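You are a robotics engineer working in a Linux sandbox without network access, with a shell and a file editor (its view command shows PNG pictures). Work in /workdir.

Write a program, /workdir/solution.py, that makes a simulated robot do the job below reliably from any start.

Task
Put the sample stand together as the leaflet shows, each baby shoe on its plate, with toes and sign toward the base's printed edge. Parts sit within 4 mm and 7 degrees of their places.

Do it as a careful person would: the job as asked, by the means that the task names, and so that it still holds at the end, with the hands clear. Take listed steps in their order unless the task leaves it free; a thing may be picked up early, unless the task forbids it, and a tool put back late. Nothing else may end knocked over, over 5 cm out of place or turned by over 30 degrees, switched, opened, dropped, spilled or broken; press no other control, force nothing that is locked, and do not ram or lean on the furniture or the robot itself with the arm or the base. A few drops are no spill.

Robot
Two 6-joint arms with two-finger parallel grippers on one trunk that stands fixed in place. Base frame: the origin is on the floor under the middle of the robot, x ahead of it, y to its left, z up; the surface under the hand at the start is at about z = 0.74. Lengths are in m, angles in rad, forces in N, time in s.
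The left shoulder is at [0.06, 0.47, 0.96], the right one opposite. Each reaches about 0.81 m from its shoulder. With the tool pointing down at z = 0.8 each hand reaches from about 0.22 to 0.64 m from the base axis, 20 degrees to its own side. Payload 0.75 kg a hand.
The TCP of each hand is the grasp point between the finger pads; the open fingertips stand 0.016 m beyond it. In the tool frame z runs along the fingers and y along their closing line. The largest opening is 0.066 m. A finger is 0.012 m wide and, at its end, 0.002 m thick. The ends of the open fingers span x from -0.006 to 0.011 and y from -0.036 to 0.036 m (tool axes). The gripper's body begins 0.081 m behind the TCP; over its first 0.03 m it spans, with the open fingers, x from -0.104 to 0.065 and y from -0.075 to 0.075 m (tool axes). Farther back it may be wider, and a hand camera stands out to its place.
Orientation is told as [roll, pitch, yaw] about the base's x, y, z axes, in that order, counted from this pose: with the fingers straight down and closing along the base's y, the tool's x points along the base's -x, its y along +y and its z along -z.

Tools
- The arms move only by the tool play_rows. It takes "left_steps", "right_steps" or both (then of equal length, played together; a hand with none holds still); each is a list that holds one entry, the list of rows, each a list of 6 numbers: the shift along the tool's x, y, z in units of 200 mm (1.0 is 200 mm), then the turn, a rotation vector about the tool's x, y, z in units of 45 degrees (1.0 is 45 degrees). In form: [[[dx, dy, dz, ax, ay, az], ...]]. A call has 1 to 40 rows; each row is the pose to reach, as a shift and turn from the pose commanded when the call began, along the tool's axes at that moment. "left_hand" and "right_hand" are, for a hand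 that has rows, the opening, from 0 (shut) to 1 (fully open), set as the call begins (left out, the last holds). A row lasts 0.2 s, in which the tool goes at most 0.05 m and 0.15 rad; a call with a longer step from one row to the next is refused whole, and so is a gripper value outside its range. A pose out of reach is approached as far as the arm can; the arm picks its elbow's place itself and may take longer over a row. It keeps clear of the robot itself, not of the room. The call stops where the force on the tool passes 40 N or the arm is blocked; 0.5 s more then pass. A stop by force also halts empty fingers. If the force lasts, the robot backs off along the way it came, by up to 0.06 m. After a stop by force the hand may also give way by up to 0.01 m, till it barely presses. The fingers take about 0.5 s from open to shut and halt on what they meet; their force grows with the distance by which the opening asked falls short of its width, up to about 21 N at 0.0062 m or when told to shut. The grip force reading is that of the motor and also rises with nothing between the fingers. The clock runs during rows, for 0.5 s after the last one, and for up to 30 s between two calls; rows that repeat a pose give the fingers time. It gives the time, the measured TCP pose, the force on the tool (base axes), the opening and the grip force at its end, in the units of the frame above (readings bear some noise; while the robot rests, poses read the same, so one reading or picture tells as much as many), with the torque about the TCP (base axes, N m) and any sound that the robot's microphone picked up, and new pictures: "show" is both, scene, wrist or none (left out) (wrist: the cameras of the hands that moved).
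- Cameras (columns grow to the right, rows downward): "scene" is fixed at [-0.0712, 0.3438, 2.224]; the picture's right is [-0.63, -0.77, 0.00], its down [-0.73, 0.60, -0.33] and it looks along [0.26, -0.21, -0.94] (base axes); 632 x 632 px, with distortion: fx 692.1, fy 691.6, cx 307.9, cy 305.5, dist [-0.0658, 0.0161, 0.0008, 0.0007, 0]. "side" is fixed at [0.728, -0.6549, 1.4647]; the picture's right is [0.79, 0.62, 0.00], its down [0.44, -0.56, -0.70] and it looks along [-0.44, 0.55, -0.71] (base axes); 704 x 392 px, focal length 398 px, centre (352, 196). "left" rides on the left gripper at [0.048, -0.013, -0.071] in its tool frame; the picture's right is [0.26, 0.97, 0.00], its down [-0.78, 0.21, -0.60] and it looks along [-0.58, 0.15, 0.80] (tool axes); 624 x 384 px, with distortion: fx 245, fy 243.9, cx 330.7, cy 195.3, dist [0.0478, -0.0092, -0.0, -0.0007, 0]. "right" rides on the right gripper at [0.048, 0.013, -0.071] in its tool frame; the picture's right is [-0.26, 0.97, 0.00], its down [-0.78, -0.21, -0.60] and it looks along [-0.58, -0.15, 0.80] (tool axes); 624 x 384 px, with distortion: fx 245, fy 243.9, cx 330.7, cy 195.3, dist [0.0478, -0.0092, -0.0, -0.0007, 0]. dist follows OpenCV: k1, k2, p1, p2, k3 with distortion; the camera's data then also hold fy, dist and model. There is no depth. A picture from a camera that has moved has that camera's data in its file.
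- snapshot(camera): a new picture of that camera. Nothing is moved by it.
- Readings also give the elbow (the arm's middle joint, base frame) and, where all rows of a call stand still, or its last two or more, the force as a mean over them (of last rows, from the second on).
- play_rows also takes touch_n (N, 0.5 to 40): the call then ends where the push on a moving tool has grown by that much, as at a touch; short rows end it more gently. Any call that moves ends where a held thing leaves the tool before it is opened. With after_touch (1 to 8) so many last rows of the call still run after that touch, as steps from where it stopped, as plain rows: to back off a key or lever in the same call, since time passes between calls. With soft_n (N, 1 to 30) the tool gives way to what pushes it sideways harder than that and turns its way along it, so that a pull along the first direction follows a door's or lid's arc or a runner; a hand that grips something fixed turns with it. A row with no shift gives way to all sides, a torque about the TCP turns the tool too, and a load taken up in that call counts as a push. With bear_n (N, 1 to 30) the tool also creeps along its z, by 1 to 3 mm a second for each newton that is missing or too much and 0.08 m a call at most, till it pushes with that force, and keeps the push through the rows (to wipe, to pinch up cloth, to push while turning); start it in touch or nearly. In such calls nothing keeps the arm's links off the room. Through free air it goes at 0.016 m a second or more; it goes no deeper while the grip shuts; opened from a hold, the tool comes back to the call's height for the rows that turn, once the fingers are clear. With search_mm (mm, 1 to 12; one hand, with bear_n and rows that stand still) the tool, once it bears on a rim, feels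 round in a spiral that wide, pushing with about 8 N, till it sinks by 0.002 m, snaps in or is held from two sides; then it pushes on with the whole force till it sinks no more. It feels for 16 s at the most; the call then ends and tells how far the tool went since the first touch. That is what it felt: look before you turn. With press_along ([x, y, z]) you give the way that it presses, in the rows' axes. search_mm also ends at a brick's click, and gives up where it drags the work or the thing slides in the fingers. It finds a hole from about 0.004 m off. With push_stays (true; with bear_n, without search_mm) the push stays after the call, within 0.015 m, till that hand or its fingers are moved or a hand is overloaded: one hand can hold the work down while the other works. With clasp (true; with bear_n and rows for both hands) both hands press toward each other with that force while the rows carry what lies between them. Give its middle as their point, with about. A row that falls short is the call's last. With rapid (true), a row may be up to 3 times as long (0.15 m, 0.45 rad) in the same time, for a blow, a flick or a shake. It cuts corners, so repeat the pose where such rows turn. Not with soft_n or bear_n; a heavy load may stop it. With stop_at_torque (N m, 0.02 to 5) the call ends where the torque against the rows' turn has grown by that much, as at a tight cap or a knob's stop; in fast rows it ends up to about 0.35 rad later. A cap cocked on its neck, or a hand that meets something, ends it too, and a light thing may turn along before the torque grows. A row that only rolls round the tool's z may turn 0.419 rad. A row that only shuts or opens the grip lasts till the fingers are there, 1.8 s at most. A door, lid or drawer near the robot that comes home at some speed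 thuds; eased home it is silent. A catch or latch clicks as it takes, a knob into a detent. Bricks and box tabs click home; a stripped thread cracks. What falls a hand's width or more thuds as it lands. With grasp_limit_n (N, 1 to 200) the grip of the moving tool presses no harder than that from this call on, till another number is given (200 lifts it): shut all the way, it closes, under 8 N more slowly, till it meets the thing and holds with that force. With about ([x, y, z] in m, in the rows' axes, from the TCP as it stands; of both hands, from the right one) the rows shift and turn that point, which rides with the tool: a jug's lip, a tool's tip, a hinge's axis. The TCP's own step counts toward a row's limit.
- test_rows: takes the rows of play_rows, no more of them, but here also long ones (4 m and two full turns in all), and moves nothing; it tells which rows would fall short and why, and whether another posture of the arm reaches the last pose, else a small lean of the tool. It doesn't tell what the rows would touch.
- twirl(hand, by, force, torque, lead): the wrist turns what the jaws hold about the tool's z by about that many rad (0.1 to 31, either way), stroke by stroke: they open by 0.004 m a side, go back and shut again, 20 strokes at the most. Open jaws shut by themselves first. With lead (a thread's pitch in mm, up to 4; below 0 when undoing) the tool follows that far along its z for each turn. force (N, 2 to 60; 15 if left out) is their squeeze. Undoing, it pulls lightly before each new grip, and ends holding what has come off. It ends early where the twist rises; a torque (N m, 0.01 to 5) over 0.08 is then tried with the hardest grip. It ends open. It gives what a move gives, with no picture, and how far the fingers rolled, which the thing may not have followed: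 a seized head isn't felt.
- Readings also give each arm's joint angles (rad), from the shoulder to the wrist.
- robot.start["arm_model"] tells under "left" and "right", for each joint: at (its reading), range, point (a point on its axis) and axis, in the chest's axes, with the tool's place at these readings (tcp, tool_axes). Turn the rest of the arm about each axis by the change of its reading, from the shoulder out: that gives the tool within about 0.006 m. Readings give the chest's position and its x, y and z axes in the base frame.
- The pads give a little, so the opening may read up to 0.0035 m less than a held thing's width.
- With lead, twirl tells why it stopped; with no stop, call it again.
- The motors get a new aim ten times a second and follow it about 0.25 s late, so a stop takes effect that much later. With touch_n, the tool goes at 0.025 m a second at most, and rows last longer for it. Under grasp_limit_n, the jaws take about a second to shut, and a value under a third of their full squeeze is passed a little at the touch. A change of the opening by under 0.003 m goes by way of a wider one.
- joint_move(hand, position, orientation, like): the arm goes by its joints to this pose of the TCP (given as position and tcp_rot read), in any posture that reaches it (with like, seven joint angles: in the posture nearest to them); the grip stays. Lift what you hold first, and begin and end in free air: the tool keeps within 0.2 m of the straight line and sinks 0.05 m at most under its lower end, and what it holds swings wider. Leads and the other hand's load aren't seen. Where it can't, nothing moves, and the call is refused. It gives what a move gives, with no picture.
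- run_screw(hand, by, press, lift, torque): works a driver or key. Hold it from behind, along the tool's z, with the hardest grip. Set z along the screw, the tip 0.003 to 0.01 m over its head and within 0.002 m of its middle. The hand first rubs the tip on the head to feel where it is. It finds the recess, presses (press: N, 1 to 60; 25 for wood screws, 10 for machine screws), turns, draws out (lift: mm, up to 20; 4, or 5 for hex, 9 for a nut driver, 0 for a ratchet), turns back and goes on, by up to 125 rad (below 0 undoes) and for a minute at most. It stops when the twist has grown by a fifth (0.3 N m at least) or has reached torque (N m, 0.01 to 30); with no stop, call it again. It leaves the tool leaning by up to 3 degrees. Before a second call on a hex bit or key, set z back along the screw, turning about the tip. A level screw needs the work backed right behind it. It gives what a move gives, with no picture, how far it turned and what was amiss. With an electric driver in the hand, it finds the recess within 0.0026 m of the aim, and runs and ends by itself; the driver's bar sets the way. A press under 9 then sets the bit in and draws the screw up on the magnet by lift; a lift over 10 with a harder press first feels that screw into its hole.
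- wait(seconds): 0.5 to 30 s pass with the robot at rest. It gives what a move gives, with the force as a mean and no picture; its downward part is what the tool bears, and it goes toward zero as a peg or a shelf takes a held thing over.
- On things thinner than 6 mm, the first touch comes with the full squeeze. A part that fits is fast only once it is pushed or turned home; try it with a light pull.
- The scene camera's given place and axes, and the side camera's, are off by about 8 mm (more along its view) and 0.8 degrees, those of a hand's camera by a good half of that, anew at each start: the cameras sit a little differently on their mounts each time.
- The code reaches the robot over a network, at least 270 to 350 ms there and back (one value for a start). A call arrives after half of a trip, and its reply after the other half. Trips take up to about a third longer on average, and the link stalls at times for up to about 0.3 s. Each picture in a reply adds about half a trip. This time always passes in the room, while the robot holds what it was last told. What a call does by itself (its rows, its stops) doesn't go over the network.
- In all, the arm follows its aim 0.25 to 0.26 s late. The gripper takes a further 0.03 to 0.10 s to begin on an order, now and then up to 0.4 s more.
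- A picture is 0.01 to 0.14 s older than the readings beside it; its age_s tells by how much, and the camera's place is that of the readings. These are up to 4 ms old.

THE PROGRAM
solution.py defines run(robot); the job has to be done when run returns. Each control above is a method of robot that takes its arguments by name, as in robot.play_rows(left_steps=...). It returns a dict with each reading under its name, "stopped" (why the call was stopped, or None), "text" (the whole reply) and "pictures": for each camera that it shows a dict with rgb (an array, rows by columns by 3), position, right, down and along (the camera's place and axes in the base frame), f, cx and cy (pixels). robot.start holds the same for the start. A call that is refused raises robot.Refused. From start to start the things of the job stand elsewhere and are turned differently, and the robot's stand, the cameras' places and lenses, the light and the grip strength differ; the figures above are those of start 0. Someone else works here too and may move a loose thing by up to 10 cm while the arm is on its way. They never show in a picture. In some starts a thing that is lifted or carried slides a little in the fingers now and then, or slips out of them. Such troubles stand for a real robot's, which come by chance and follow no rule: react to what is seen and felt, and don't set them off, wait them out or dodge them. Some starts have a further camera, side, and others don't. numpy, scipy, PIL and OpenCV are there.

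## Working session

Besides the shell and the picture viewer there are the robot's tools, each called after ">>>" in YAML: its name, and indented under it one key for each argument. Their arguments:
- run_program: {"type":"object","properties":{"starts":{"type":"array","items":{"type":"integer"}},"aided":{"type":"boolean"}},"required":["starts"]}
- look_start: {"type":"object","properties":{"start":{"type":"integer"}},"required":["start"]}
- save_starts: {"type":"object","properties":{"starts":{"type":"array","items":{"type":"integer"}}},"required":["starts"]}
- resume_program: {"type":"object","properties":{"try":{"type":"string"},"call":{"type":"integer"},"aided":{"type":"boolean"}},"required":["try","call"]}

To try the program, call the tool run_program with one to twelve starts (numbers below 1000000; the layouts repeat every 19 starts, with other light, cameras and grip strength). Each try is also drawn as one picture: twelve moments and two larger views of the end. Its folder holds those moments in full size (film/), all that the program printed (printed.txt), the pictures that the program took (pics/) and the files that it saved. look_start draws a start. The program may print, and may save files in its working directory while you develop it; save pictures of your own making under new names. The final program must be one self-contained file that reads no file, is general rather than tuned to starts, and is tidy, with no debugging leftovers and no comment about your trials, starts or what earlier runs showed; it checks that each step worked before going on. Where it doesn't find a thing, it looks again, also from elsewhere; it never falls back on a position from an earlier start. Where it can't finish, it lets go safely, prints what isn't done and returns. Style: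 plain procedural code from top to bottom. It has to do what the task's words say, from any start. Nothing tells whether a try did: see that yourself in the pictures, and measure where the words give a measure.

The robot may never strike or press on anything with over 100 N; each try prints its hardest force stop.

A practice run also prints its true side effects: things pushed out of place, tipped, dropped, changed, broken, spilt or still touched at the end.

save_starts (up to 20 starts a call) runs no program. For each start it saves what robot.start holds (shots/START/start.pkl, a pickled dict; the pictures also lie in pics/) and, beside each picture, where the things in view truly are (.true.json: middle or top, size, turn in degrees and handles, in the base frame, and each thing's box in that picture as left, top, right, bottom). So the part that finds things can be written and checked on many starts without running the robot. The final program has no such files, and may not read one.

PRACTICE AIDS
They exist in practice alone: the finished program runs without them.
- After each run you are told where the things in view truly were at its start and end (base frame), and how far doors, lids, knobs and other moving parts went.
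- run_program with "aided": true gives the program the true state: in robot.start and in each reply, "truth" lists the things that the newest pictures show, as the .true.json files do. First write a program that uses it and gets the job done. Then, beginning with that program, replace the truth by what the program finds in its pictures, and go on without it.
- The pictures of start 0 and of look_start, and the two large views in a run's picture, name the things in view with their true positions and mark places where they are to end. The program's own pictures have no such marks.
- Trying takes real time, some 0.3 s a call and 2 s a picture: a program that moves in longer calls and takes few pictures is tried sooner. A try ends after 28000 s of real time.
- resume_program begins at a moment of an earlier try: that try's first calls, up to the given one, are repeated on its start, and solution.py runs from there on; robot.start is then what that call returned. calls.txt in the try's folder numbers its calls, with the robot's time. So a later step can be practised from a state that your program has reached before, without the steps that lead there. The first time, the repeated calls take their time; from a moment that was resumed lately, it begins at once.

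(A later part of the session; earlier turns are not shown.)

```bash
cd /workdir; cat src/j_act.py
```

```text
# ---------------------------------------------------------------- taking hold and letting go

SLIDE = spread((0.004, 0.08, 0.004), (0.005, 0.0002, 0.005))


def confirm(arm, thing, reply=None):
    """Look at a thing that the hand is about to go near; it may have been moved, or misjudged from afar."""
    views = look(arm, reply, skip=thing)
    spins = np.pi / 8 * np.array((-3, -2, -1, 1, 2, 3, 4) if thing.kind == "sign post" else (-1, 1, 2) if thing.kind in POST_LENGTH else ())
    if not track_afresh(views, thing, thing.local @ turn(Z, spins), spread((0.01, 0.01, 0.12), (0.005, 0.005, 0.002)), loyalty=0.06):
        thing.lost = True
        raise Trouble(f"the {thing.name} isn't seen where it was")


def pinch_in(part):
    """The pose, in a held part, of the spot between the finger pads."""
    return inverse(part.local) @ shift(*PINCH)


def in_fingers(arm, grip):
    return arm.width > grip.width - (0.007 if grip.width > 0.01 else 0.003)


def check_hold(arm, part, reply=None):
    """Look with a part in hand, and take in whether it has slid in the fingers."""
    if not in_fingers(arm, part.grip):
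        raise Trouble(f"the {part.name} is no longer in the {arm.name}")
    views = look(arm, reply, skip=part)
    sunk = pose(position=np.outer((0.008, 0.016, -0.008), -where(arm)[2, :3])) @ part.local
    if not track_afresh(views, part, sunk, SLIDE, pinch_in(part), loyalty=0.04):
        part.misses += 1
        if part.misses == 3:
            part.lost = True
            raise Trouble(f"the {part.name} isn't seen in the {arm.name}")


def take_hold(arm, part, grip):
    """Come at a part, looking again on the way, and shut the fingers on it."""
    goal = lambda back: backed_off(where(part) @ grip.hand, back)
    planned = where(part)

    def as_planned(reply):
        confirm(arm, part, reply)
        distance, angle = apart(planned, where(part))
        return distance < 0.015 and angle < 0.12

    if not as_planned(travel(arm, goal(grip.back + 0.01), grip.opening, show="wrist", rest=3)):
        return False
    if not as_planned(glide(arm, [goal(grip.back)], show="wrist")):
        return False
    arm.near = True
    look(arm, glide(arm, [goal(0.018)], show="wrist"))
    if part.seen is False and not as_planned(None):
        back_away(arm, grip.back)
        return False
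    settle(arm, goal(0.018), PINCH, 0.002, 2)
    settle(arm, goal(0), PINCH, 0.0008, 3)
    set_fingers(arm, 0)
    if not in_fingers(arm, grip) or arm.width > grip.width + (0.012 if grip.rough else 0.004 if grip.width > 0.02 else 0.0015):
        part.lost = not holder_of(part)
        raise Trouble(f"the {arm.name} has missed the {part.name}")
    attach(part, arm)
    part.grip, part.placed, part.misses = grip, False, 0
    # The fingers bring the part to their middle and, unless the grip is rough, turn it square.
    pinch, slant = pinch_in(part), np.abs(to_twist(inverse(grip.hand) @ grip.held)).max()
    loosen(part, spread((0.03 + slant, 0.01, 0.04 + slant), (0.0003, 0.003, 0.0003)), pinch)
    if not grip.rough:
        held = grip.held @ shift(*PINCH)
        miss = to_twist(inverse(held) @ pinch)
        soft = 3 if "shoe" in part.kind else 1
        measure((adjoint(inverse(pinch)) @ sensitivity(part, arm))[[0, 2, 4]], miss[[0, 2, 4]], np.multiply((0.012, 0.012, 0.0005), soft))
    return True


def pick(arm, part, grip):
    make_way(arm)
    if take_hold(arm, part, grip):
        up = where(part)[:3, 2] if part.kind == "sign" else Z
        reply = glide(arm, [shift(*up * LIFT) @ where(arm)], 0.004, show="wrist")
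        arm.near = False
        if grip.rough:
            pinch = pinch_in(part)
            turned = [part.local @ pose(position=pinch[:3, 3]) @ turn(Z, spin) @ pose(position=-pinch[:3, 3])
                      for spin in np.radians((0, -15, 15, -30, 30))]
            track_afresh(look(arm, reply, skip=part), part, turned, spread((0.06, 0.04, 0.1), 0.001), pinch)
        check_hold(arm, part, reply)


def back_away(arm, distance):
    """Draw the hand back along its fingers, or else straight up."""
    ways = [backed_off(where(arm), distance), shift(z=distance) @ where(arm), shift(z=0.02) @ backed_off(where(arm), 0.02)]
    rooms = [joint_room(solve(arm.side, straight(where(arm), way, 0.01))).min() for way in ways]
    reply = glide(arm, [ways[np.argmax(np.minimum(rooms, -0.03))]], 0.007, show="wrist")
    arm.near = False
    return reply


def let_go(arm, part, support):
    """Open the fingers and draw back; the part now rests on the support (None is the table)."""
    attach(part, support)
    loosen(part, spread(0.025, (0.0008, 0.0008, 0.002)))
    set_fingers(arm, part.grip.opening)
    return back_away(arm, part.grip.back)


def carry(arm, part, place):
    """Bring the part in hand to a pose."""
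    make_way(arm)
    check_hold(arm, part, travel(arm, place @ inverse(part.local), show="wrist", rest=3))


def put(arm, part, place):
    """Stand a part on the table, to take it up again with a better grip."""
    part.puts += 1
    carry(arm, part, shift(z=LIFT) @ place)
    arm.near = True
    check_hold(arm, part, glide(arm, [shift(z=0.008) @ place @ inverse(part.local)], show="wrist"))
    glide(arm, [shift(z=0.005) @ place @ inverse(part.local)])
    glide(arm, [shift(z=-0.002) @ place @ inverse(part.local)], 0.001, free=False)
    reply = let_go(arm, part, None)
    believe(part, None, place, spread((0.002, 0.002, 9), (9, 9, 0.0003)))
    confirm(arm, part, reply)


def pass_over(giver, part, place, grip):
    """Hold the part out for the other hand, and let go once that has it."""
    carry(giver, part, place)
    taker, first = other_arm(giver), part.grip
    loosen(part, spread(0.004, 0.0005))
    if take_hold(taker, part, grip):
        set_fingers(giver, first.opening)
        back_away(giver, first.back)
        taker.near = False
        park(giver)
        loosen(part, SLIDE / 4, pinch_in(part))
        check_hold(taker, part)


# ---------------------------------------------------------------- setting parts in


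def entry_of(name):
    """How a part goes in: tilted, it dips a corner short of the opening and slides on till it catches.

    A post rocks in its hole and goes along with the slide, so the slide has to outrun it.
    """
    diagonals, depth = [(1, 1), (-1, -1), (1, -1), (-1, 1)], BASE_TOP - HOLE_FLOOR
    rock = lambda length: (HOLE - POST) / depth * (length - depth / 2)
    if name in HOLES:
        return Bag(depth=depth, tilt=0.14, dip=0.0016, ways=diagonals, short=0.0016, past=0.0012)
    if name in PLATE_POSTS:
        past = rock(POST_LENGTH[PLATE_POSTS[name]]) + 0.0015
        return Bag(depth=SOCKET_DEPTH, tilt=-0.14, dip=0.0028, ways=diagonals, short=0.0022, past=past)
    return Bag(depth=SIGN_POST_TOP - SLOT_FLOOR, tilt=0.2, dip=0.001, ways=[(0, 1), (0, -1)], short=0.0015,
               past=rock(SIGN_POST_TOP) + 0.001)


def sight_host(arm, part, host, reply):
    check_hold(arm, part, reply)
    for thing in (WORLD.things["base"], host):
        if thing.seen is False and thing.misses > 1 and not host.seen:
            thing.lost = True
            raise Trouble(f"the {thing.name} isn't seen where it was")


def nearest_symmetry(part):
    host, seat = seat_of(part.name)
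    return min(symmetries(part.kind), key=lambda symmetry: apart(seat @ symmetry, relative(part, host))[1])


def offset_from_seat(part):
    """The twist from the nearest of a part's proper poses to its pose, in the axes of its seat."""
    host, seat = seat_of(part.name)
    return to_twist(inverse(seat) @ relative(part, host) @ inverse(nearest_symmetry(part)))


def is_seated(part):
    """What sits in a hole or socket can't be off sideways, so there the pictures get more leeway."""
    off = offset_from_seat(part)
    sideways = 0.003 if part.name in SHOE_PLATES or part.name == "sign" else 0.006
    return np.hypot(*off[3:5]) < sideways and abs(off[5]) < 0.0035 and np.linalg.norm(off[:3]) < 0.1


def take_as_upright(part):
    """A post rights itself in its hole, and the plate with it; both may stay turned a little."""
    base, seat = seat_of(part.name)
    spin = turn(Z, np.clip(offset_from_seat(part)[2], -0.09, 0.09) * (part.kind not in POST_LENGTH))
    relocate(part, base, seat @ spin @ nearest_symmetry(part), spread((0.005, 0.005, 0.02), 0.0003))


def accept(part):
    """Note whether a part that is out of hand sits in its place."""
    host, part.placed = seat_of(part.name)[0], is_seated(part)
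    if part.placed and host.kind == "base":
        take_as_upright(part)
    elif part.placed:
        attach(part, host)
    return part.placed


def beside_slot(arm, sign, post):
    """Whether the sign has come down beside its post, which has given way."""
    leans = post.local @ shift(z=0.01) @ turn(X, (-0.042, 0.042)) @ shift(z=-0.01)
    track_afresh(look(arm, skip=post), post, leans, spread(0.005, 0.0002), loyalty=0.1)
    off = offset_from_seat(sign)
    take_as_upright(post)
    return abs(off[4]) > 0.005 or off[5] < -0.003


def insert(arm, part, symmetry):
    """Work the part in hand into its hole, socket or slot, and push it home."""
    (host, seat), entry = seat_of(part.name), entry_of(part.name)
    mouth = lambda: where(host) @ seat @ shift(z=entry.depth)
    foot = lambda: (inverse(mouth()) @ where(part) @ inverse(symmetry))[:3, 3]
    foot_in_hand = lambda: (part.local @ inverse(symmetry))[:3, 3]

    def hand_at(way, along, z, tilt=1.0, spin=0.0):
        lean = turn(unit(np.cross(Z, (*way, 0))), entry.tilt * tilt) @ turn(Z, spin)
        return mouth() @ shift(*np.multiply(way, along), z) @ lean @ symmetry @ inverse(part.local)

    def feel_for_opening(way, short, past):
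        """Touch down; then slide with hardly any weight, since friction would hold the part, and press."""
        glide(arm, [hand_at(way, short, -0.0015)], 0.001, free=False)
        sunk, along = max(foot()[2] - 0.0012, -0.002), np.full(2, past + 0.0008)
        for spin in (0, 0.03, -0.03):
            glide(arm, [hand_at(way, along, foot()[2] - 0.0006, spin=spin)], 0.0007, free=False)
            glide(arm, [hand_at(way, past - 0.0007, -0.004, spin=spin)], 0.001, free=False)
            if foot()[2] < min(sunk, -0.0007):
                return True
            if np.max(foot()[:2] * way) > past + 0.001:
                break
            along = along + np.clip(0.7 * (past - foot()[:2] * way), 0, 0.002)
        return False

    def push_home(way):
        """Go down till the part stops; True if that is at about the right depth."""
        for _ in range(9):
            was = foot()[2]
            glide(arm, [hand_at(way, 0, np.clip(-entry.depth - 0.0025, was - 0.006, was - 0.003), 0)], 0.002, free=False)
            if foot()[2] > was - 0.001:
                return foot()[2] < 0.005 - entry.depth
        return False

    for attempt in range(4):
        q = solve(arm.side, np.array([hand_at(way, 0, 0) for way in entry.ways]))
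        gaps = clearance(*robot_balls(arm.side, q, arm.width), obstacles())
        ease = np.minimum(joint_room(q) / 0.15, 1) + np.minimum(gaps / 0.012, 1) + np.minimum(bend_of(q) / 0.6, 1)
        ease[(attempt + part.troubles) % len(q)] += 0.3
        way, wider = entry.ways[ease.argmax()], 0.0004 * attempt
        short, past, over = -entry.short - wider, entry.past + wider, entry.dip + 0.003
        sight_host(arm, part, host, glide(arm, [hand_at(way, short, over + 0.006)], show="wrist"))
        arm.near = True
        sight_host(arm, part, host, glide(arm, [hand_at(way, short, over)], show="wrist"))
        settle(arm, hand_at(way, short, over), foot_in_hand(), 0.0005)
        if feel_for_opening(way, short, past):
            glide(arm, [hand_at(way, past / 3, -0.006, 0.3), hand_at(way, 0, -0.0075, 0)], 0.0015, free=False)
            if part.kind == "sign":
                check_hold(arm, part)
                settle(arm, hand_at(way, 0, -0.009, 0), foot_in_hand(), 0.0007, 3, free=False)
            home = push_home(way)
            if part.kind == "plate":
                check_hold(arm, part)
                home = foot()[2] < 0.003 - entry.depth or push_home(way)
            if home and not (part.kind == "sign" and beside_slot(arm, part, host)):
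                return
        rise(arm, over + 0.004 - foot()[2], 0.003)
    raise Trouble(f"the {part.name} doesn't go in")


def lower_shoe(arm, shoe):
    """Set the shoe down on its plate, again if it is seen to have come down off its spot."""
    plate, seat = seat_of(shoe.name)
    hand_at = lambda z: where(plate) @ seat @ shift(z=z) @ inverse(shoe.local)
    sight_host(arm, shoe, plate, glide(arm, [hand_at(0.025)], show="wrist"))
    arm.near = True
    for _ in range(3):
        sight_host(arm, shoe, plate, glide(arm, [hand_at(0.01)], 0.005, show="wrist"))
        settle(arm, hand_at(0.009), shoe.local[:3, 3], 0.0006)
        check_hold(arm, shoe, glide(arm, [hand_at(-0.0012)], 0.0015, free=False, show="wrist"))
        off = offset_from_seat(shoe)
        if np.hypot(*off[3:5]) < 0.0016 and off[5] < 0.0025:
            break


def set_in(arm, part, index):
    """Carry a part to its seat, set it in, let go and check."""
    (host, seat), symmetry = seat_of(part.name), symmetries(part.kind)[index]
    carry(arm, part, shift(z=HOVER) @ where(host) @ seat @ symmetry)
    watch(arm, part, shift(z=0.015) @ where(host) @ seat @ symmetry, WORLD.things.get(PLATE_POSTS.get(part.name), host))
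    sight_host(arm, part, host, None)
    if part.name in SHOE_PLATES:
        lower_shoe(arm, part)
    else:
        insert(arm, part, symmetry)
    look(arm, let_go(arm, part, host))
    if not part.seen:
        look_over(arm, part, 1, (0.12, 0.22))
    if not part.seen:
        confirm(arm, part)
    if not accept(part):
        raise Trouble(f"the {part.name} isn't in its place")


# ---------------------------------------------------------------- the job


def held_part():
    return next((thing for thing in WORLD.things.values() if holder_of(thing)), None)


def not_done():
    return [name for names in STEPS for name in names if name not in WORLD.things or not WORLD.things[name].placed]


def recover():
    """After a trouble: note if the part has left the fingers, and get the hands into free air."""
    for arm in WORLD.arms.values():
        if not arm.in_step:
            get_in_step(arm)
        part = held_part()
        if part and part.parent is arm and not in_fingers(arm, part.grip):
            attach(part, None)
            part.known, part.lost = False, True
        try:
            if load_of(arm) is not None:
                if arm.near:
                    rise(arm, 0.03, 0.004)
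            else:
                if arm.near or arm.width < 0.028:
                    set_fingers(arm, np.clip(arm.width + 0.02, 0.036, OPENING))
                if arm.near:
                    back_away(arm, 0.06)
        except Trouble as trouble:
            print(trouble)
            if not arm.in_step:
                get_in_step(arm)
        arm.near = False


def find_lost():
    """Search for whatever has fallen or isn't seen where it was; if that is on the stand, for the base first."""
    things = list(WORLD.things.values())
    WORLD.things["base"].lost |= any(thing.lost and thing.placed for thing in things)
    for thing in things:
        loose = thing.known and thing.parent is None and thing.kind not in ("leaflet", "block")
        if loose and thing.misses > 3 or thing.lost and not holder_of(thing) and thing.troubles < MOST_TROUBLES:
            if thing.parent:
                attach(thing, None)
                thing.known = thing.placed = False
            if not find_again(thing):
                print(f"the {thing.name} isn't found")
                thing.troubles += 4
            elif thing.name in not_done():
                accept(thing)
            thing.lost, thing.misses = not thing.known, 0


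def choose_step():
    """The part to work on, in the leaflet's order, and what to do with it. A part whose turn it isn't is put down."""
    todo, part = [[name for name in names if name in not_done()] for names in STEPS], held_part()
    names = next(filter(None, todo))
    if part is None:
        return easiest(names)
    if part.troubles >= MOST_TROUBLES:
        raise Defeat(f"the {part.name} won't come to its place")
    return part, next_step(part, goals_of(part.name)) if part.name in names and not part.lost else way_down(part)


def assemble():
    """Take step after step till every part is in its place."""
    for _ in range(100):
        part = step = None
        try:
            find_lost()
            if not not_done():
                return
            part, step = choose_step()
            if step.what == "pick":
                pick(step.arm, part, step.grip)
            elif step.what == "put":
                put(step.arm, part, step.place)
            elif step.what == "pass":
                pass_over(step.arm, part, step.place, step.grip)
            elif step.what == "seat":
                set_in(step.arm, part, step.index)
            else:
                raise Trouble(f"no way is seen to go on with the {part.name}")
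        except Trouble as trouble:
            print(trouble)
            recover()
            if part:
                part.troubles += 1
                if step.what in ("pick", "seat") and not any(thing.lost for thing in WORLD.things.values()):
                    part.failures.append((step.what, step.arm.side, (step if step.what == "pick" else part).grip.hand))
    raise Defeat("too many steps have failed")


def check_stand():
    """Look the stand over with both hands, and mark the shoes and the sign if they are out of place."""
    parts = [WORLD.things[name] for name in (*SHOE_PLATES, "sign")]
    points, views, seen = np.vstack([edge_points(part, 25) for part in parts]), [], set()
    for part in parts:
        loosen(part, spread(0.01, 0.001))
    for arm in WORLD.arms.values():
        make_way(arm)
        for _ in range(2):
            views += look_at(arm, points, (0.2, 0.3), views, subjects=parts)
            seen |= {part for part in parts if part.seen}
    for part in parts:
        if part not in seen and part.misses:
            arm = nearest_arms(middle(part))[0]
            make_way(arm)
            part.lost = not track_afresh(look_over(arm, part, 1, (0.14, 0.24)), part, [part.local], spread(0.06, 0.005))
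        part.placed = not part.lost and is_seated(part)


def clear_hands():
    """Put down what is still held, and draw the arms back."""
    recover()
    if part := held_part():
        put(part.parent, part, way_down(part).place)
    make_way(WORLD.arms["left"])
    park(WORLD.arms["left"])


def run(robot):
    try:
        get_ready(robot)
        WORLD.grips = {kind: make_grips(kind) for kind in (*HOLES, "plate", *SHOE_PLATES, "sign")}
        find_everything()
        for _ in range(3):
            assemble()
            check_stand()
            if not not_done():
                break
    except (Trouble, Defeat, robot.Refused) as reason:
        print(f"stopped: {reason}")
    try:
        clear_hands()
    except (Trouble, robot.Refused) as reason:
        print(f"the hands may not be clear: {reason}")
    print("not in place: " + ", ".join(not_done()) if not_done() else "the stand is put together")
```

```bash
cd /workdir; cat src/f_motion.py src/g_room.py src/h_look.py
```

```text
# ---------------------------------------------------------------- moving the arms
# The joints are soft and stick, so each is aimed past its goal by the lag that it has
# shown in that direction. The shoulder's lag grows with the reach.

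OPENING = 0.066
JOINT_LAG = np.array([(-0.002, -0.027, -0.015, -0.003, -0.004, -0.0035), (0.002, -0.003, 0.0005, 0.003, 0.004, 0.0035)])


class Trouble(Exception):
    """A step didn't work, and may be tried again."""


class Defeat(Exception):
    """The job can't be finished."""


def read_pose(reply, side):
    return pose(Rotation.from_euler("xyz", reply[side + "_tcp_rot"]).as_matrix(), reply[side + "_position"]) @ TOOL_DOWN


def note(reply):
    for side, arm in WORLD.arms.items():
        set_joints(arm, solve(side, read_pose(reply, side)))
        arm.width = reply[side + "_grip_width"]
    return reply


def lag_scale(arm, q):
    frames = links(arm.side, q)
    out = [np.hypot(*(frames[j][:2, 3] - SHOULDER[arm.side][:2])) for j in (2, 3, 6)]
    return np.array([1, 0.25 + 0.75 * np.dot(out, (0.35, 0.5, 0.15)) / 0.35, 1, 1, 1, 1])


def play(arm, aims, **extra):
    """Send joint aims as rows, in as many calls as it takes."""
    poses = [arm.aim]
    for aim in aims:
        poses += list(straight(poses[-1], forward(arm.side, aim), 0.048, 0.14))
    for first in range(1, len(poses), 40):
        part, last = poses[first:first + 40], first + 40 >= len(poses)
        twists = [to_twist(inverse(arm.aim) @ p) for p in part]
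        rows = [[*map(float, t[3:] / 0.2), *map(float, t[:3] / (np.pi / 4))] for t in twists]
        options = {key: value for key, value in extra.items() if last or key != "show"}
        reply = note(WORLD.robot.play_rows(**{arm.side + "_steps": [rows]}, **options))
        arm.aim = part[-1]
        if reply["stopped"]:
            arm.aim, arm.in_step = read_pose(reply, arm.side), False
            raise Trouble(f"the {arm.name} was stopped: {reply['stopped']}")
    return reply


def follow(arm, path, opening=None, rest=2, free=True, **extra):
    """Lead the arm through true joint angles. In free air, learn from where it arrives."""
    q, aims = arm.q, []
    lead = solve(arm.side, arm.aim) - q
    way = np.zeros(6)
    for goal in np.asarray(path) - joint_error(arm):
        low, high = arm.lag * lag_scale(arm, goal)
        way = np.sign(goal - q) * (np.abs(goal - q) > 0.0003)
        idle = np.clip(lead, 0.8 * low + 0.2 * high, 0.2 * low + 0.8 * high)
        lead = np.where(way > 0, high, np.where(way < 0, low, idle))
        aims.append(goal + lead)
        q = np.where(way != 0, goal, q)
    if opening is not None:
        extra[arm.side + "_hand"] = float(np.clip(opening / OPENING, 0, 1))
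    reply = play(arm, aims + aims[-1:] * rest, **extra)
    if free:
        miss = np.clip(goal - arm.q, -0.006, 0.006) / lag_scale(arm, goal)
        arm.lag += 0.25 * miss * (np.array([way < 0, way > 0]) + 0.3 * (way != 0))
        arm.lag[1] = np.maximum(arm.lag[1], arm.lag[0] + 0.4 * (JOINT_LAG[1] - JOINT_LAG[0]))
    return reply


def glide(arm, goals, step=0.01, **options):
    """Move the hand in straight lines through these poses."""
    poses = [where(arm)]
    for goal in goals:
        poses += list(straight(poses[-1], goal, step, min(0.1, step * 8)))
    path = solve(arm.side, np.array(poses[1:]))
    if joint_room(path).min() < -0.12:
        raise Trouble(f"the {arm.name} can't reach")
    return follow(arm, path, **options)


def rise(arm, height, step):
    """Lift the hand; where that is out of reach, let it lean as it goes."""
    hand = where(arm)
    leans = turn(unit(np.cross(Z, SHOULDER[arm.side] - hand[:3, 3])), (0, 0.05, -0.05, 0.1, -0.1, 0.2, -0.2))
    goals = shift(*hand[:3, 3] + Z * height) @ leans @ pose(hand[:3, :3])
    return glide(arm, [goals[np.argmax(np.minimum(joint_room(solve(arm.side, goals)), -0.03))]], step)


def settle(arm, goal, point=0 * Z, within=0.0004, tries=5, **options):
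    """Bring the hand to a pose, and go on correcting till a point of it is on the spot."""
    for _ in range(tries):
        glide(arm, [goal], **options)
        miss = apply(where(arm), point[None])[0] - apply(goal, point[None])[0]
        if np.hypot(*miss[:2]) < within and abs(miss[2]) < within * 2.5:
            break


def set_fingers(arm, opening, **extra):
    """Open or shut the fingers with the arm at ease."""
    aim = arm.q + arm.lag.mean(0) * lag_scale(arm, arm.q)
    return play(arm, [aim] * 5, **{arm.side + "_hand": float(np.clip(opening / OPENING, 0, 1))}, **extra)


def get_in_step(arm):
    """After a stop the robot's aim isn't known: give it one in absolute terms."""
    aim = forward(arm.side, arm.q + arm.lag.mean(0) * lag_scale(arm, arm.q))
    angles = Rotation.from_matrix((aim @ TOOL_DOWN)[:3, :3]).as_euler("xyz")
    try:
        note(WORLD.robot.joint_move(hand=arm.side, position=aim[:3, 3].tolist(), orientation=angles.tolist()))
    except WORLD.robot.Refused as refusal:
        print(f"the {arm.name} keeps its last aim: {refusal}")
    arm.aim, arm.in_step = aim, True


# ---------------------------------------------------------------- keeping clear

# Rows of z, radius, y and the xs of balls that fill one finger of the shut hand (mm).
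FINGER_BALLS = np.array([(x, y, z, r) for z, r, y, xs in [
    (13.5, 2, 1.6, (0.3, 3.5, 6.8)), (7, 3, 3.3, (-1.7, 2.8, 7.3)), (-1, 4.2, 5.4, (-3.5, 2, 7.7)),
    (-10, 6, 8.2, (-5, 1.4, 7.8)), (-22, 8.2, 11.6, (-7.5, 8)), (-37, 11, 16, (-10, 8.5)),
    (-54, 12, 18, (-16, -1, 13)), (-72, 12, 19, (-21, -6, 9))] for x in xs]) / 1000
BODY_BALLS = np.array([(0, y, -106, 27) for y in (-50, -17, 17, 50)] + [
    (52, 10, -86, 25), (52, -10, -86, 25), (-78, 10, -110, 33), (-78, -10, -110, 33), (-45, 0, -118, 32),
    (35, 0, -115, 30), (0, 0, -145, 42), (0, 0, -195, 45)]) / 1000
PARKED = {"left": np.array([0.25, -0.5, 1.9, 0, 1.3, 0]), "right": np.array([-0.25, -0.5, 1.9, 0, 1.3, 0])}


def hand_balls(width):
    finger = FINGER_BALLS + (0, width / 2, 0, 0)
    return np.vstack([finger, finger * (1, -1, 1, 1), BODY_BALLS])


def skin(shape):
    """Small balls on a shape's edges."""
    points = shape.edges[:, :3]
    points = points[np.unique(np.floor(points / 0.012), axis=0, return_index=True)[1]]
    return np.c_[points, np.full(len(points), 0.002)]


def robot_balls(side, q, width, load=None):
    """Centres (one set for each posture) and radii of balls that cover an arm and its load."""
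    balls = hand_balls(width) if load is None else np.vstack([hand_balls(width), load])
    centres, radii = arm_balls(side, q)
    return np.concatenate([apply(forward(side, q), balls[:, :3]), centres[..., 2:13, :]], -2), np.r_[balls[:, 3], radii[2:13]]


def load_of(arm):
    held = [t for t in WORLD.things.values() if t.parent is arm]
    return np.c_[apply(held[0].local, skin(held[0].shape)[:, :3]), skin(held[0].shape)[:, 3]] if held else None


def obstacles(*left_out):
    """Boxes, with their frames, of the furniture and of all that is known and not in a hand."""
    found = [(PEDESTAL, np.eye(4))] + WORLD.unknown
    for thing in WORLD.things.values():
        if thing.known and not chain(thing)[-1].side and not any(thing is t for t in left_out):
            found.append((LEAFLET_STEPS if thing.kind == "leaflet" else thing.shape.boxes, where(thing)))
    return found


LEAFLET_STEPS = np.array([[(-0.216, -0.1 + 0.135 * k / 9, 0), (0.216, 0.2, 0.27 * (k + 1) / 9)] for k in range(9)])


def box_gaps(points, boxes):
    beyond = np.maximum(boxes[:, 0] - points[..., None, :], points[..., None, :] - boxes[:, 1])
    return (np.linalg.norm(np.maximum(beyond, 0), axis=-1) + np.minimum(beyond.max(-1), 0)).min(-1)


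def clearance(centres, radii, blocks, table=True):
    """For each set of balls, the least gap to the blocks and the table, up to 0.06 m."""
    gaps = np.minimum(centres[..., 2] - radii - TABLE if table else 1 + 0 * centres[..., 2], 0.06)
    radii = np.broadcast_to(radii, gaps.shape)
    for boxes, frame in blocks:
        bounds = apply(frame, box(*np.array([boxes[:, 0].min(0), boxes[:, 1].max(0)]).T))
        near = centres[..., 2] - radii < bounds[:, 2].max() + 0.06
        for axis in (0, 1):
            near &= np.abs(centres[..., axis] - bounds[:, axis].mean()) - radii < np.ptp(bounds[:, axis]) / 2 + 0.06
        if near.any():
            gaps[near] = np.minimum(gaps[near], box_gaps(apply(inverse(frame), centres[near]), boxes) - radii[near])
    return gaps.min(-1)


def ball_gaps(centres, radii, others, other_radii):
    square = (centres**2).sum(-1)[..., None] + (others**2).sum(-1)[..., None, :] - 2 * centres @ np.swapaxes(others, -1, -2)
    return (np.sqrt(np.maximum(square, 0)) - radii[:, None] - other_radii).min((-1, -2))


def other_arm(arm):
    return WORLD.arms[SIDES[arm.side == "left"]]


def free_room(arm, q, width, blocks):
    """The clearance of an arm, with its load, in these postures."""
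    other = other_arm(arm)
    centres, radii = robot_balls(arm.side, q, width, load_of(arm))
    theirs = robot_balls(other.side, true_joints(other), other.width, load_of(other))
    gaps = clearance(centres, radii, blocks)
    if np.linalg.norm(centres[:, 0] - theirs[0][0], axis=-1).min() < 0.45:
        gaps = np.minimum(gaps, ball_gaps(centres, radii, *theirs))
    return gaps


def travel_length(side, a, b):
    ends = robot_balls(side, np.array([a, b]), 0.03)[0]
    return np.linalg.norm(ends[0] - ends[1], axis=-1).max() + 0.06 * np.abs(a - b).max()


def between(side, a, b, step):
    return np.linspace(a, b, int(travel_length(side, a, b) / step) + 2)[1:]


def plan_travel(arm, goal, width, extra=0):
    """Postures to pass through on a clear way to the goal; it keeps wide of things where it can."""
    start, blocks = true_joints(arm), obstacles()
    ends = forward(arm.side, np.array([start, goal]))
    stops = [start, goal]
    for end in ends:
        inward = unit((SHOULDER[arm.side] - end[:3, 3]) * (1, 1, 0))
        stops += [solve(arm.side, pose(position=inward * back + Z * up) @ end)
                  for back, up in ((0, 0.04), (0, 0.09), (0.03, 0.15), (0.06, 0.22), (0.12, 0.28), (0.08, 0.06))]
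        stops += [solve(arm.side, end @ shift(z=-back)) for back in (0.05, 0.12)]
    for share in np.linspace(0, 1, 5):
        mean = start + (goal - start) * share
        stops += [np.r_[mean[0], lift, bend, 0, 1.3, mean[5]] for lift, bend in ((-0.3, 1.8), (0.1, 1.3), (-0.6, 1.9))]
    stops += [end + RANDOM.normal(0, RANDOM.uniform(0.05, 0.5), 6) for end in (start, goal) * extra]
    stops = np.array(stops)
    room = free_room(arm, stops, width, blocks)
    usable = np.r_[True, True, (room[2:] > 0.008) & (joint_room(stops[2:]) > 0)]
    stops, room = stops[usable], room[usable]
    balls = robot_balls(arm.side, stops, width)[0][:, ::4]
    cost = np.linalg.norm(balls[:, None] - balls, axis=-1).max(-1) + 0.06 * np.abs(stops[:, None] - stops).max(-1) + 0.03
    checked = set()
    while True:
        total, before = dijkstra(np.where(np.isfinite(cost), cost, 0), indices=1, return_predecessors=True)
        if not np.isfinite(total[0]):
            return None if extra else plan_travel(arm, goal, width, 50)
        route = [0]
        while route[-1] != 1:
            route.append(before[route[-1]])
        legs = [leg for leg in zip(route, route[1:]) if frozenset(leg) not in checked]
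        if not legs:
            return stops[route]
        for i, j in legs:
            checked.add(frozenset((i, j)))
            way = between(arm.side, stops[i], stops[j], 0.012)
            gaps = free_room(arm, way, width, blocks)
            gone = np.linspace(0, 1, len(way) + 1)[1:] * len(way) * 0.012
            least = np.minimum(np.minimum(room[i] - 0.002 + 0.1 * gone, room[j] - 0.002 + 0.1 * (gone[-1] - gone)), 0.012)
            cost[i, j] = cost[j, i] = np.inf if (gaps < least).any() else cost[i, j] + 0.15 * np.sum((1 - gaps / 0.06) ** 2)


def travel(arm, goal, opening=None, **options):
    """Take the hand to a pose, or the arm to a posture, by a clear way."""
    goal = solve(arm.side, goal) if goal.ndim == 2 else goal
    route = plan_travel(arm, goal, max(arm.width, opening or 0))
    if route is None or joint_room(goal) < -0.12:
        raise Trouble(f"no clear way for the {arm.name}")
    path = [q for a, b in zip(route, route[1:]) for q in between(arm.side, a, b, 0.04)]
    if len(path) > 1:
        path = [(route[0] * 2 + path[0]) / 3] + path[:-1] + [(path[-2] + 2 * path[-1]) / 3, path[-1]]
    return follow(arm, path, opening, **options)


# ---------------------------------------------------------------- looking


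def take_view(arm, reply=None):
    return make_view(arm.camera, (reply or WORLD.robot.snapshot(camera=arm.side))["pictures"][arm.side])


def scene_view():
    return make_view(WORLD.cameras["scene"], WORLD.robot.snapshot(camera="scene")["pictures"]["scene"])


def look(arm, reply=None, skip=None):
    """Take a picture with a hand's camera, and the other's if that watches; measure all that is near."""
    views = ([take_view(other_arm(arm))] if arm.watched else []) + [take_view(arm, reply)]
    eye = where(arm.camera)[:3, 3]
    for thing in sorted(WORLD.things.values(), key=lambda t: np.linalg.norm(middle(t) - eye) - (t.kind == "base")):
        thing.seen = None
        if thing.known and thing is not skip and thing.kind != "block":
            track_all(views, thing)
            thing.misses = 0 if thing.seen else thing.misses + (thing.seen is False and not holder_of(thing))
            if thing.kind == "base" and thing.sightings == len(views) == 1:
                balance_white(views[0], thing)
    return views


def shows(arm, tcp, points, width):
    """For hand poses and points in the room: whether the camera would see them, and from how far."""
    seen = apply(inverse(tcp @ arm.camera.local), points)
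    clear = in_frame(arm.camera, seen, 8)
    clear[clear] = enter_fingers(arm.camera.local, width, seen[clear], 0.002) > 1
    return clear, np.linalg.norm(seen, axis=-1)


def unblocked(arm, tcp, points, subjects):
    """Whether neither the other arm nor a thing hides these points, which lie on the subjects."""
    eye, other = (tcp @ arm.camera.local)[:3, 3], other_arm(arm)
    rays = points - eye
    behind = enter_balls(*robot_balls(other.side, true_joints(other), other.width), eye, unit(rays))
    return (behind > np.linalg.norm(rays, axis=1)) & (enter_things(blockers_of(*subjects), eye, rays) > 1)


def choose_viewpoint(arm, points, distances, worth, subjects, judge):
    """A posture from which the camera sees as many of the points as it can; None if there is none.

    judge gives a factor for each posture and its line of sight.
    """
    count = 3000
    worth = np.broadcast_to(worth, len(points)) / np.broadcast_to(worth, len(points)).sum()
    targets = points[RANDOM.choice(len(points), count, p=worth)]
    tcp = turn(Z, RANDOM.uniform(-np.pi, np.pi, count)) @ turn(Y, RANDOM.normal(0.1, 0.5, count))
    tcp = tcp @ turn(X, RANDOM.normal(0, 0.3, count)) @ TOOL_DOWN
    sight = (tcp @ arm.camera.local)[:, :3, :3] @ unit(np.array([0, -0.35, 1]))
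    tcp[:, :3, 3] = targets - sight * RANDOM.uniform(*distances, (count, 1)) - tcp[:, :3, :3] @ arm.camera.local[:3, 3]
    q = solve(arm.side, tcp)
    keep = np.flatnonzero((joint_room(q) > 0.1) & (sight[:, 2] < -0.3))[:250]
    if len(keep):
        keep = keep[free_room(arm, q[keep], arm.width, obstacles()) > 0.035]
    if not len(keep):
        return None
    q, tcp = q[keep], tcp[keep]
    clear, distance = shows(arm, tcp, points, arm.width)
    value = clear * worth * np.minimum(1, distances[1] / distance) ** 3
    value *= ((1 - 0.04 * np.abs(q - true_joints(arm)).max(1)) * judge(q, sight[keep]))[:, None]
    best = np.argsort(-value.sum(1))[:40]
    value = np.array([value[k] @ unblocked(arm, tcp[k], points, subjects) for k in best])
    return q[best[value.argmax()]] if value.max() > 0 else None


def look_at(arm, points, distances, earlier, worth=1.0, subjects=()):
    """Look at points from another side than in the earlier views. Gives the new views."""
    eyes = np.reshape([view.eye[:3, 3] for view in earlier], (-1, 1, 3))

    def novelty(q, sight):
        gaps = np.linalg.norm((forward(arm.side, q) @ arm.camera.local)[:, :3, 3] - eyes, axis=-1)
        return np.prod(1 - 0.6 * np.exp(-(gaps / distances[0] * 1.5) ** 2), 0)

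    q = choose_viewpoint(arm, points, distances, worth, subjects, novelty)
    return [] if q is None else look(arm, travel(arm, q, show="wrist", rest=3))


def edge_points(thing, count=60):
    return apply(where(thing), thing.shape.edges[::len(thing.shape.edges) // count + 1, :3])


def watch(arm, part, seated, mate):
    """Bring the other hand's camera to where it sees a held part and its mate, across the fingers."""
    watcher, hand = other_arm(arm), seated @ inverse(part.local)
    ahead, radii = robot_balls(arm.side, solve(arm.side, np.array([hand, hand @ shift(z=-0.1)])), OPENING, load_of(arm))

    def judge(q, sight):
        balls = robot_balls(watcher.side, q, watcher.width)
        gaps = np.min([ball_gaps(*balls, centres, radii) for centres in ahead], 0)
        return (gaps > 0.055) * (0.3 + np.abs(sight @ hand[:3, 1]))

    groups = [apply(seated @ inverse(where(part)), edge_points(part)), edge_points(mate, 120)]
    worth = [np.exp(-np.linalg.norm(points - seated[:3, 3], axis=1) / 0.06) for points in groups]
    worth = np.concatenate([share / share.sum() for share in worth])
    q = choose_viewpoint(watcher, np.vstack(groups), (0.17, 0.26), worth, (part, mate), judge)
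    if q is None:
        q = choose_viewpoint(watcher, np.vstack(groups), (0.26, 0.38), worth, (part, mate), judge)
    if q is not None and plan_travel(watcher, q, watcher.width) is not None:
        travel(watcher, q, rest=3)
        arm.watched = True


def table_points(area, step=0.04):
    return np.stack(np.meshgrid(*[np.arange(low, high, step) for low, high in area.T], [TABLE + 0.02]), -1).reshape(-1, 3)


def survey(area, count, arms, distances=(0.25, 0.42)):
    """Pictures that between them cover an area of the table."""
    points, views = table_points(area), []
    worth = np.ones(len(points))
    for arm in arms:
        reach = np.hypot(*(points - SHOULDER[arm.side])[:, :2].T)
        for _ in range(count):
            views += look_at(arm, points, distances, views, worth * np.where(reach < 0.8, 1, 0.02))
            clear, distance = shows(arm, where(arm), points, arm.width)
            worth *= 1 - 0.7 * clear * np.minimum(1, distances[1] / distance) ** 3
        if len(arms) > 1:
            park(arm)
    return views


def get_ready(robot):
    """Set up the filter, learn how each camera sits on its hand, and park the arms."""
    WORLD.robot, WORLD.cov, WORLD.nodes = robot, np.zeros((0, 0)), []
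    WORLD.arms, WORLD.cameras, WORLD.things = {}, {}, {}
    # Till things are found, the hands stay above the tallest part and, farther out, the leaflet.
    WORLD.unknown = [(np.array([[(x, -1, 0), (2, y, z)]]), UPRIGHT) for x, y, z in ((0.2, 1.2, 0.93), (0.6, 0.3, 1.01))]
    for side in SIDES:
        arm = WORLD.arms[side] = add_arm(side, solve(side, read_pose(robot.start, side)))
        arm.camera, arm.lag = add_camera(side, robot.start["pictures"][side], arm), JOINT_LAG.copy()
        arm.width, arm.near, arm.watched = robot.start[side + "_grip_width"], False, False
    for side, arm in WORLD.arms.items():
        get_in_step(arm)
        inward = unit((SHOULDER[side] - where(arm)[:3, 3]) * (1, 1, 0)) * 0.06
        glide(arm, [shift(*inward[:2], max(1.06 - where(arm)[2, 3], 0)) @ where(arm)], 0.03)
        good = 0
        for k, opening in enumerate((0.035, OPENING) * 3):
            posture = PARKED[side] + (0, 0.3, -0.2, 0, -0.2 * (k // 2), 0.3 * (k // 2))
            good += track_fingers(arm, travel(arm, posture, opening, show="wrist", rest=5)["pictures"][side])
            if good >= 2 and opening == OPENING:
                break
        else:
            raise Trouble(f"the {side} camera doesn't show the fingers")


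def find_everything():
    """Look the table over till every thing is found."""
    base, leaflet = add_thing("base", "base"), add_thing("leaflet", "leaflet")
    for name in ["sign", "block", *SHOE_PLATES, *PLATE_POSTS, "sign post", "rack", "long post", "medium post", "short post"]:
        add_thing(name, "plate" if name in PLATE_POSTS else name)
    wanted = [thing for thing in WORLD.things.values() if thing.kind not in ("block", "leaflet")]
    arms, posts, views = list(WORLD.arms.values()), [WORLD.things[name] for name in POST_LENGTH], []
    add_camera("scene", WORLD.robot.start["pictures"]["scene"], None)
    for attempt in range(4):
        views += survey(TABLE_AREA + [(0.04, 0.1), (-0.08, -0.08)], 3 if attempt else 5, arms)
        if not base.known:
            guess_white(views)
        if not base.known and locate(base, views):
            for arm in arms:
                views += look_over(arm, base, 2)
                park(arm)
            for view in best_views(views, base.shape, where(base), len(views)):
                if track_in([view], base) > 0.3:
                    balance_white(view, base)
        if base.known and not leaflet.known:
            view = scene_view()
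            if track(view, base):
                balance_white(view, base)
            if locate_leaflet(leaflet, view):
                track_in(best_views(views, leaflet.shape, where(leaflet), 3), leaflet)
        for post in posts if not all(post.known for post in posts) else ():
            post.known = False
        for thing in wanted:
            if base.known and not thing.known and locate(thing, views):
                track_in(best_views(views, thing.shape, where(thing), 6)[3:], thing)
                place_block(thing)
        if all(thing.known or (thing.kind == "rack" and attempt) for thing in wanted):
            break
    else:
        raise Trouble("not found: " + ", ".join(thing.name for thing in wanted if not thing.known))
    look_closer(posts + [WORLD.things["sign post"]], views)
    WORLD.unknown = [] if leaflet.known else WORLD.unknown[1:]
    WORLD.table_spots = np.array([middle(thing)[:2] for thing in wanted if thing.known])


def around(point, reach):
    return np.clip([point[:2] - reach, point[:2] + reach], *TABLE_AREA)


def nearest_arms(point):
    return sorted(WORLD.arms.values(), key=lambda arm: np.linalg.norm(SHOULDER[arm.side] - point))


def look_closer(posts, views):
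    """Thin posts are easily misjudged from afar: look at each from two sides, and find it anew."""
    for post in posts:
        arm = nearest_arms(middle(post))[0]
        make_way(arm)
        views = views + look_over(arm, post, 2, (0.2, 0.3))
    tell_posts_apart(views)
    locate(WORLD.things["rack"], views)
    for post in posts:
        locate(post, views, around(middle(post), 0.045))


def riders_of(thing):
    return [t for t in WORLD.things.values() if t is not thing and rides_on(t, thing)]


def find_again(thing):
    """Search for a thing that isn't where it was: round about there first, then farther and farther."""
    near, views, blind, arms = middle(thing)[:2], [], WORLD.unknown, nearest_arms(middle(thing))
    top = max(apply(where(t), t.shape.corners)[:, 2].max() for t in [thing] + riders_of(thing))
    ghosts = [(np.array([[(*near - 0.12, 0), (*near + 0.12, top if thing.known else TABLE + 0.08)]]), UPRIGHT)]
    seats = [] if thing.known else goals_of(thing.name)[:1]
    for reach, count, lookers in ((0.13, 2, 1), (0.2, 3, 1), (0.35, 3, 2), (1.5, 5, 2)):
        area, fallen = around(near, reach), not thing.known or reach > 0.15
        WORLD.unknown = blind + ghosts + [(thing.shape.boxes, seat) for seat in seats]
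        try:
            make_way(arms[0])
            views += survey(area, count, arms[:lookers], (0.17, 0.3) if reach < 0.3 else (0.25, 0.42))
        finally:
            WORLD.unknown = blind
        views += [scene_view()] if lookers > 1 else []
        if locate(thing, views, area, fallen, seats):
            if fallen:
                arm = nearest_arms(middle(thing))[0]
                make_way(arm)
                views += look_over(arm, thing, 2, (0.2, 0.3))
                locate(thing, views, around(middle(thing), 0.06), True, [where(thing), *seats])
            place_block(thing)
            return True
    return False


def park(arm):
    arm.watched = other_arm(arm).watched = False
    if np.abs(true_joints(arm) - PARKED[arm.side]).max() > 0.1:
        travel(arm, PARKED[arm.side])


def make_way(arm):
    """Park the other arm; where this one stands in its way, this one goes first."""
    other = other_arm(arm)
    if plan_travel(other, PARKED[other.side], other.width) is None:
        park(arm)
    park(other)


def look_over(arm, thing, count, distances=(0.2, 0.4)):
    views = []
    for _ in range(count):
        views += look_at(arm, edge_points(thing), distances, views, subjects=(thing,))
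    return views


def place_block(sign):
    """The block that the sign stands in is right under it."""
    if sign.kind == "sign" and where(sign)[2, 2] > 0.95 and where(sign)[2, 3] < TABLE + 0.015:
        block = WORLD.things["block"]
        block.local, block.known = shift(z=TABLE - where(sign)[2, 3]) @ where(sign), True
```

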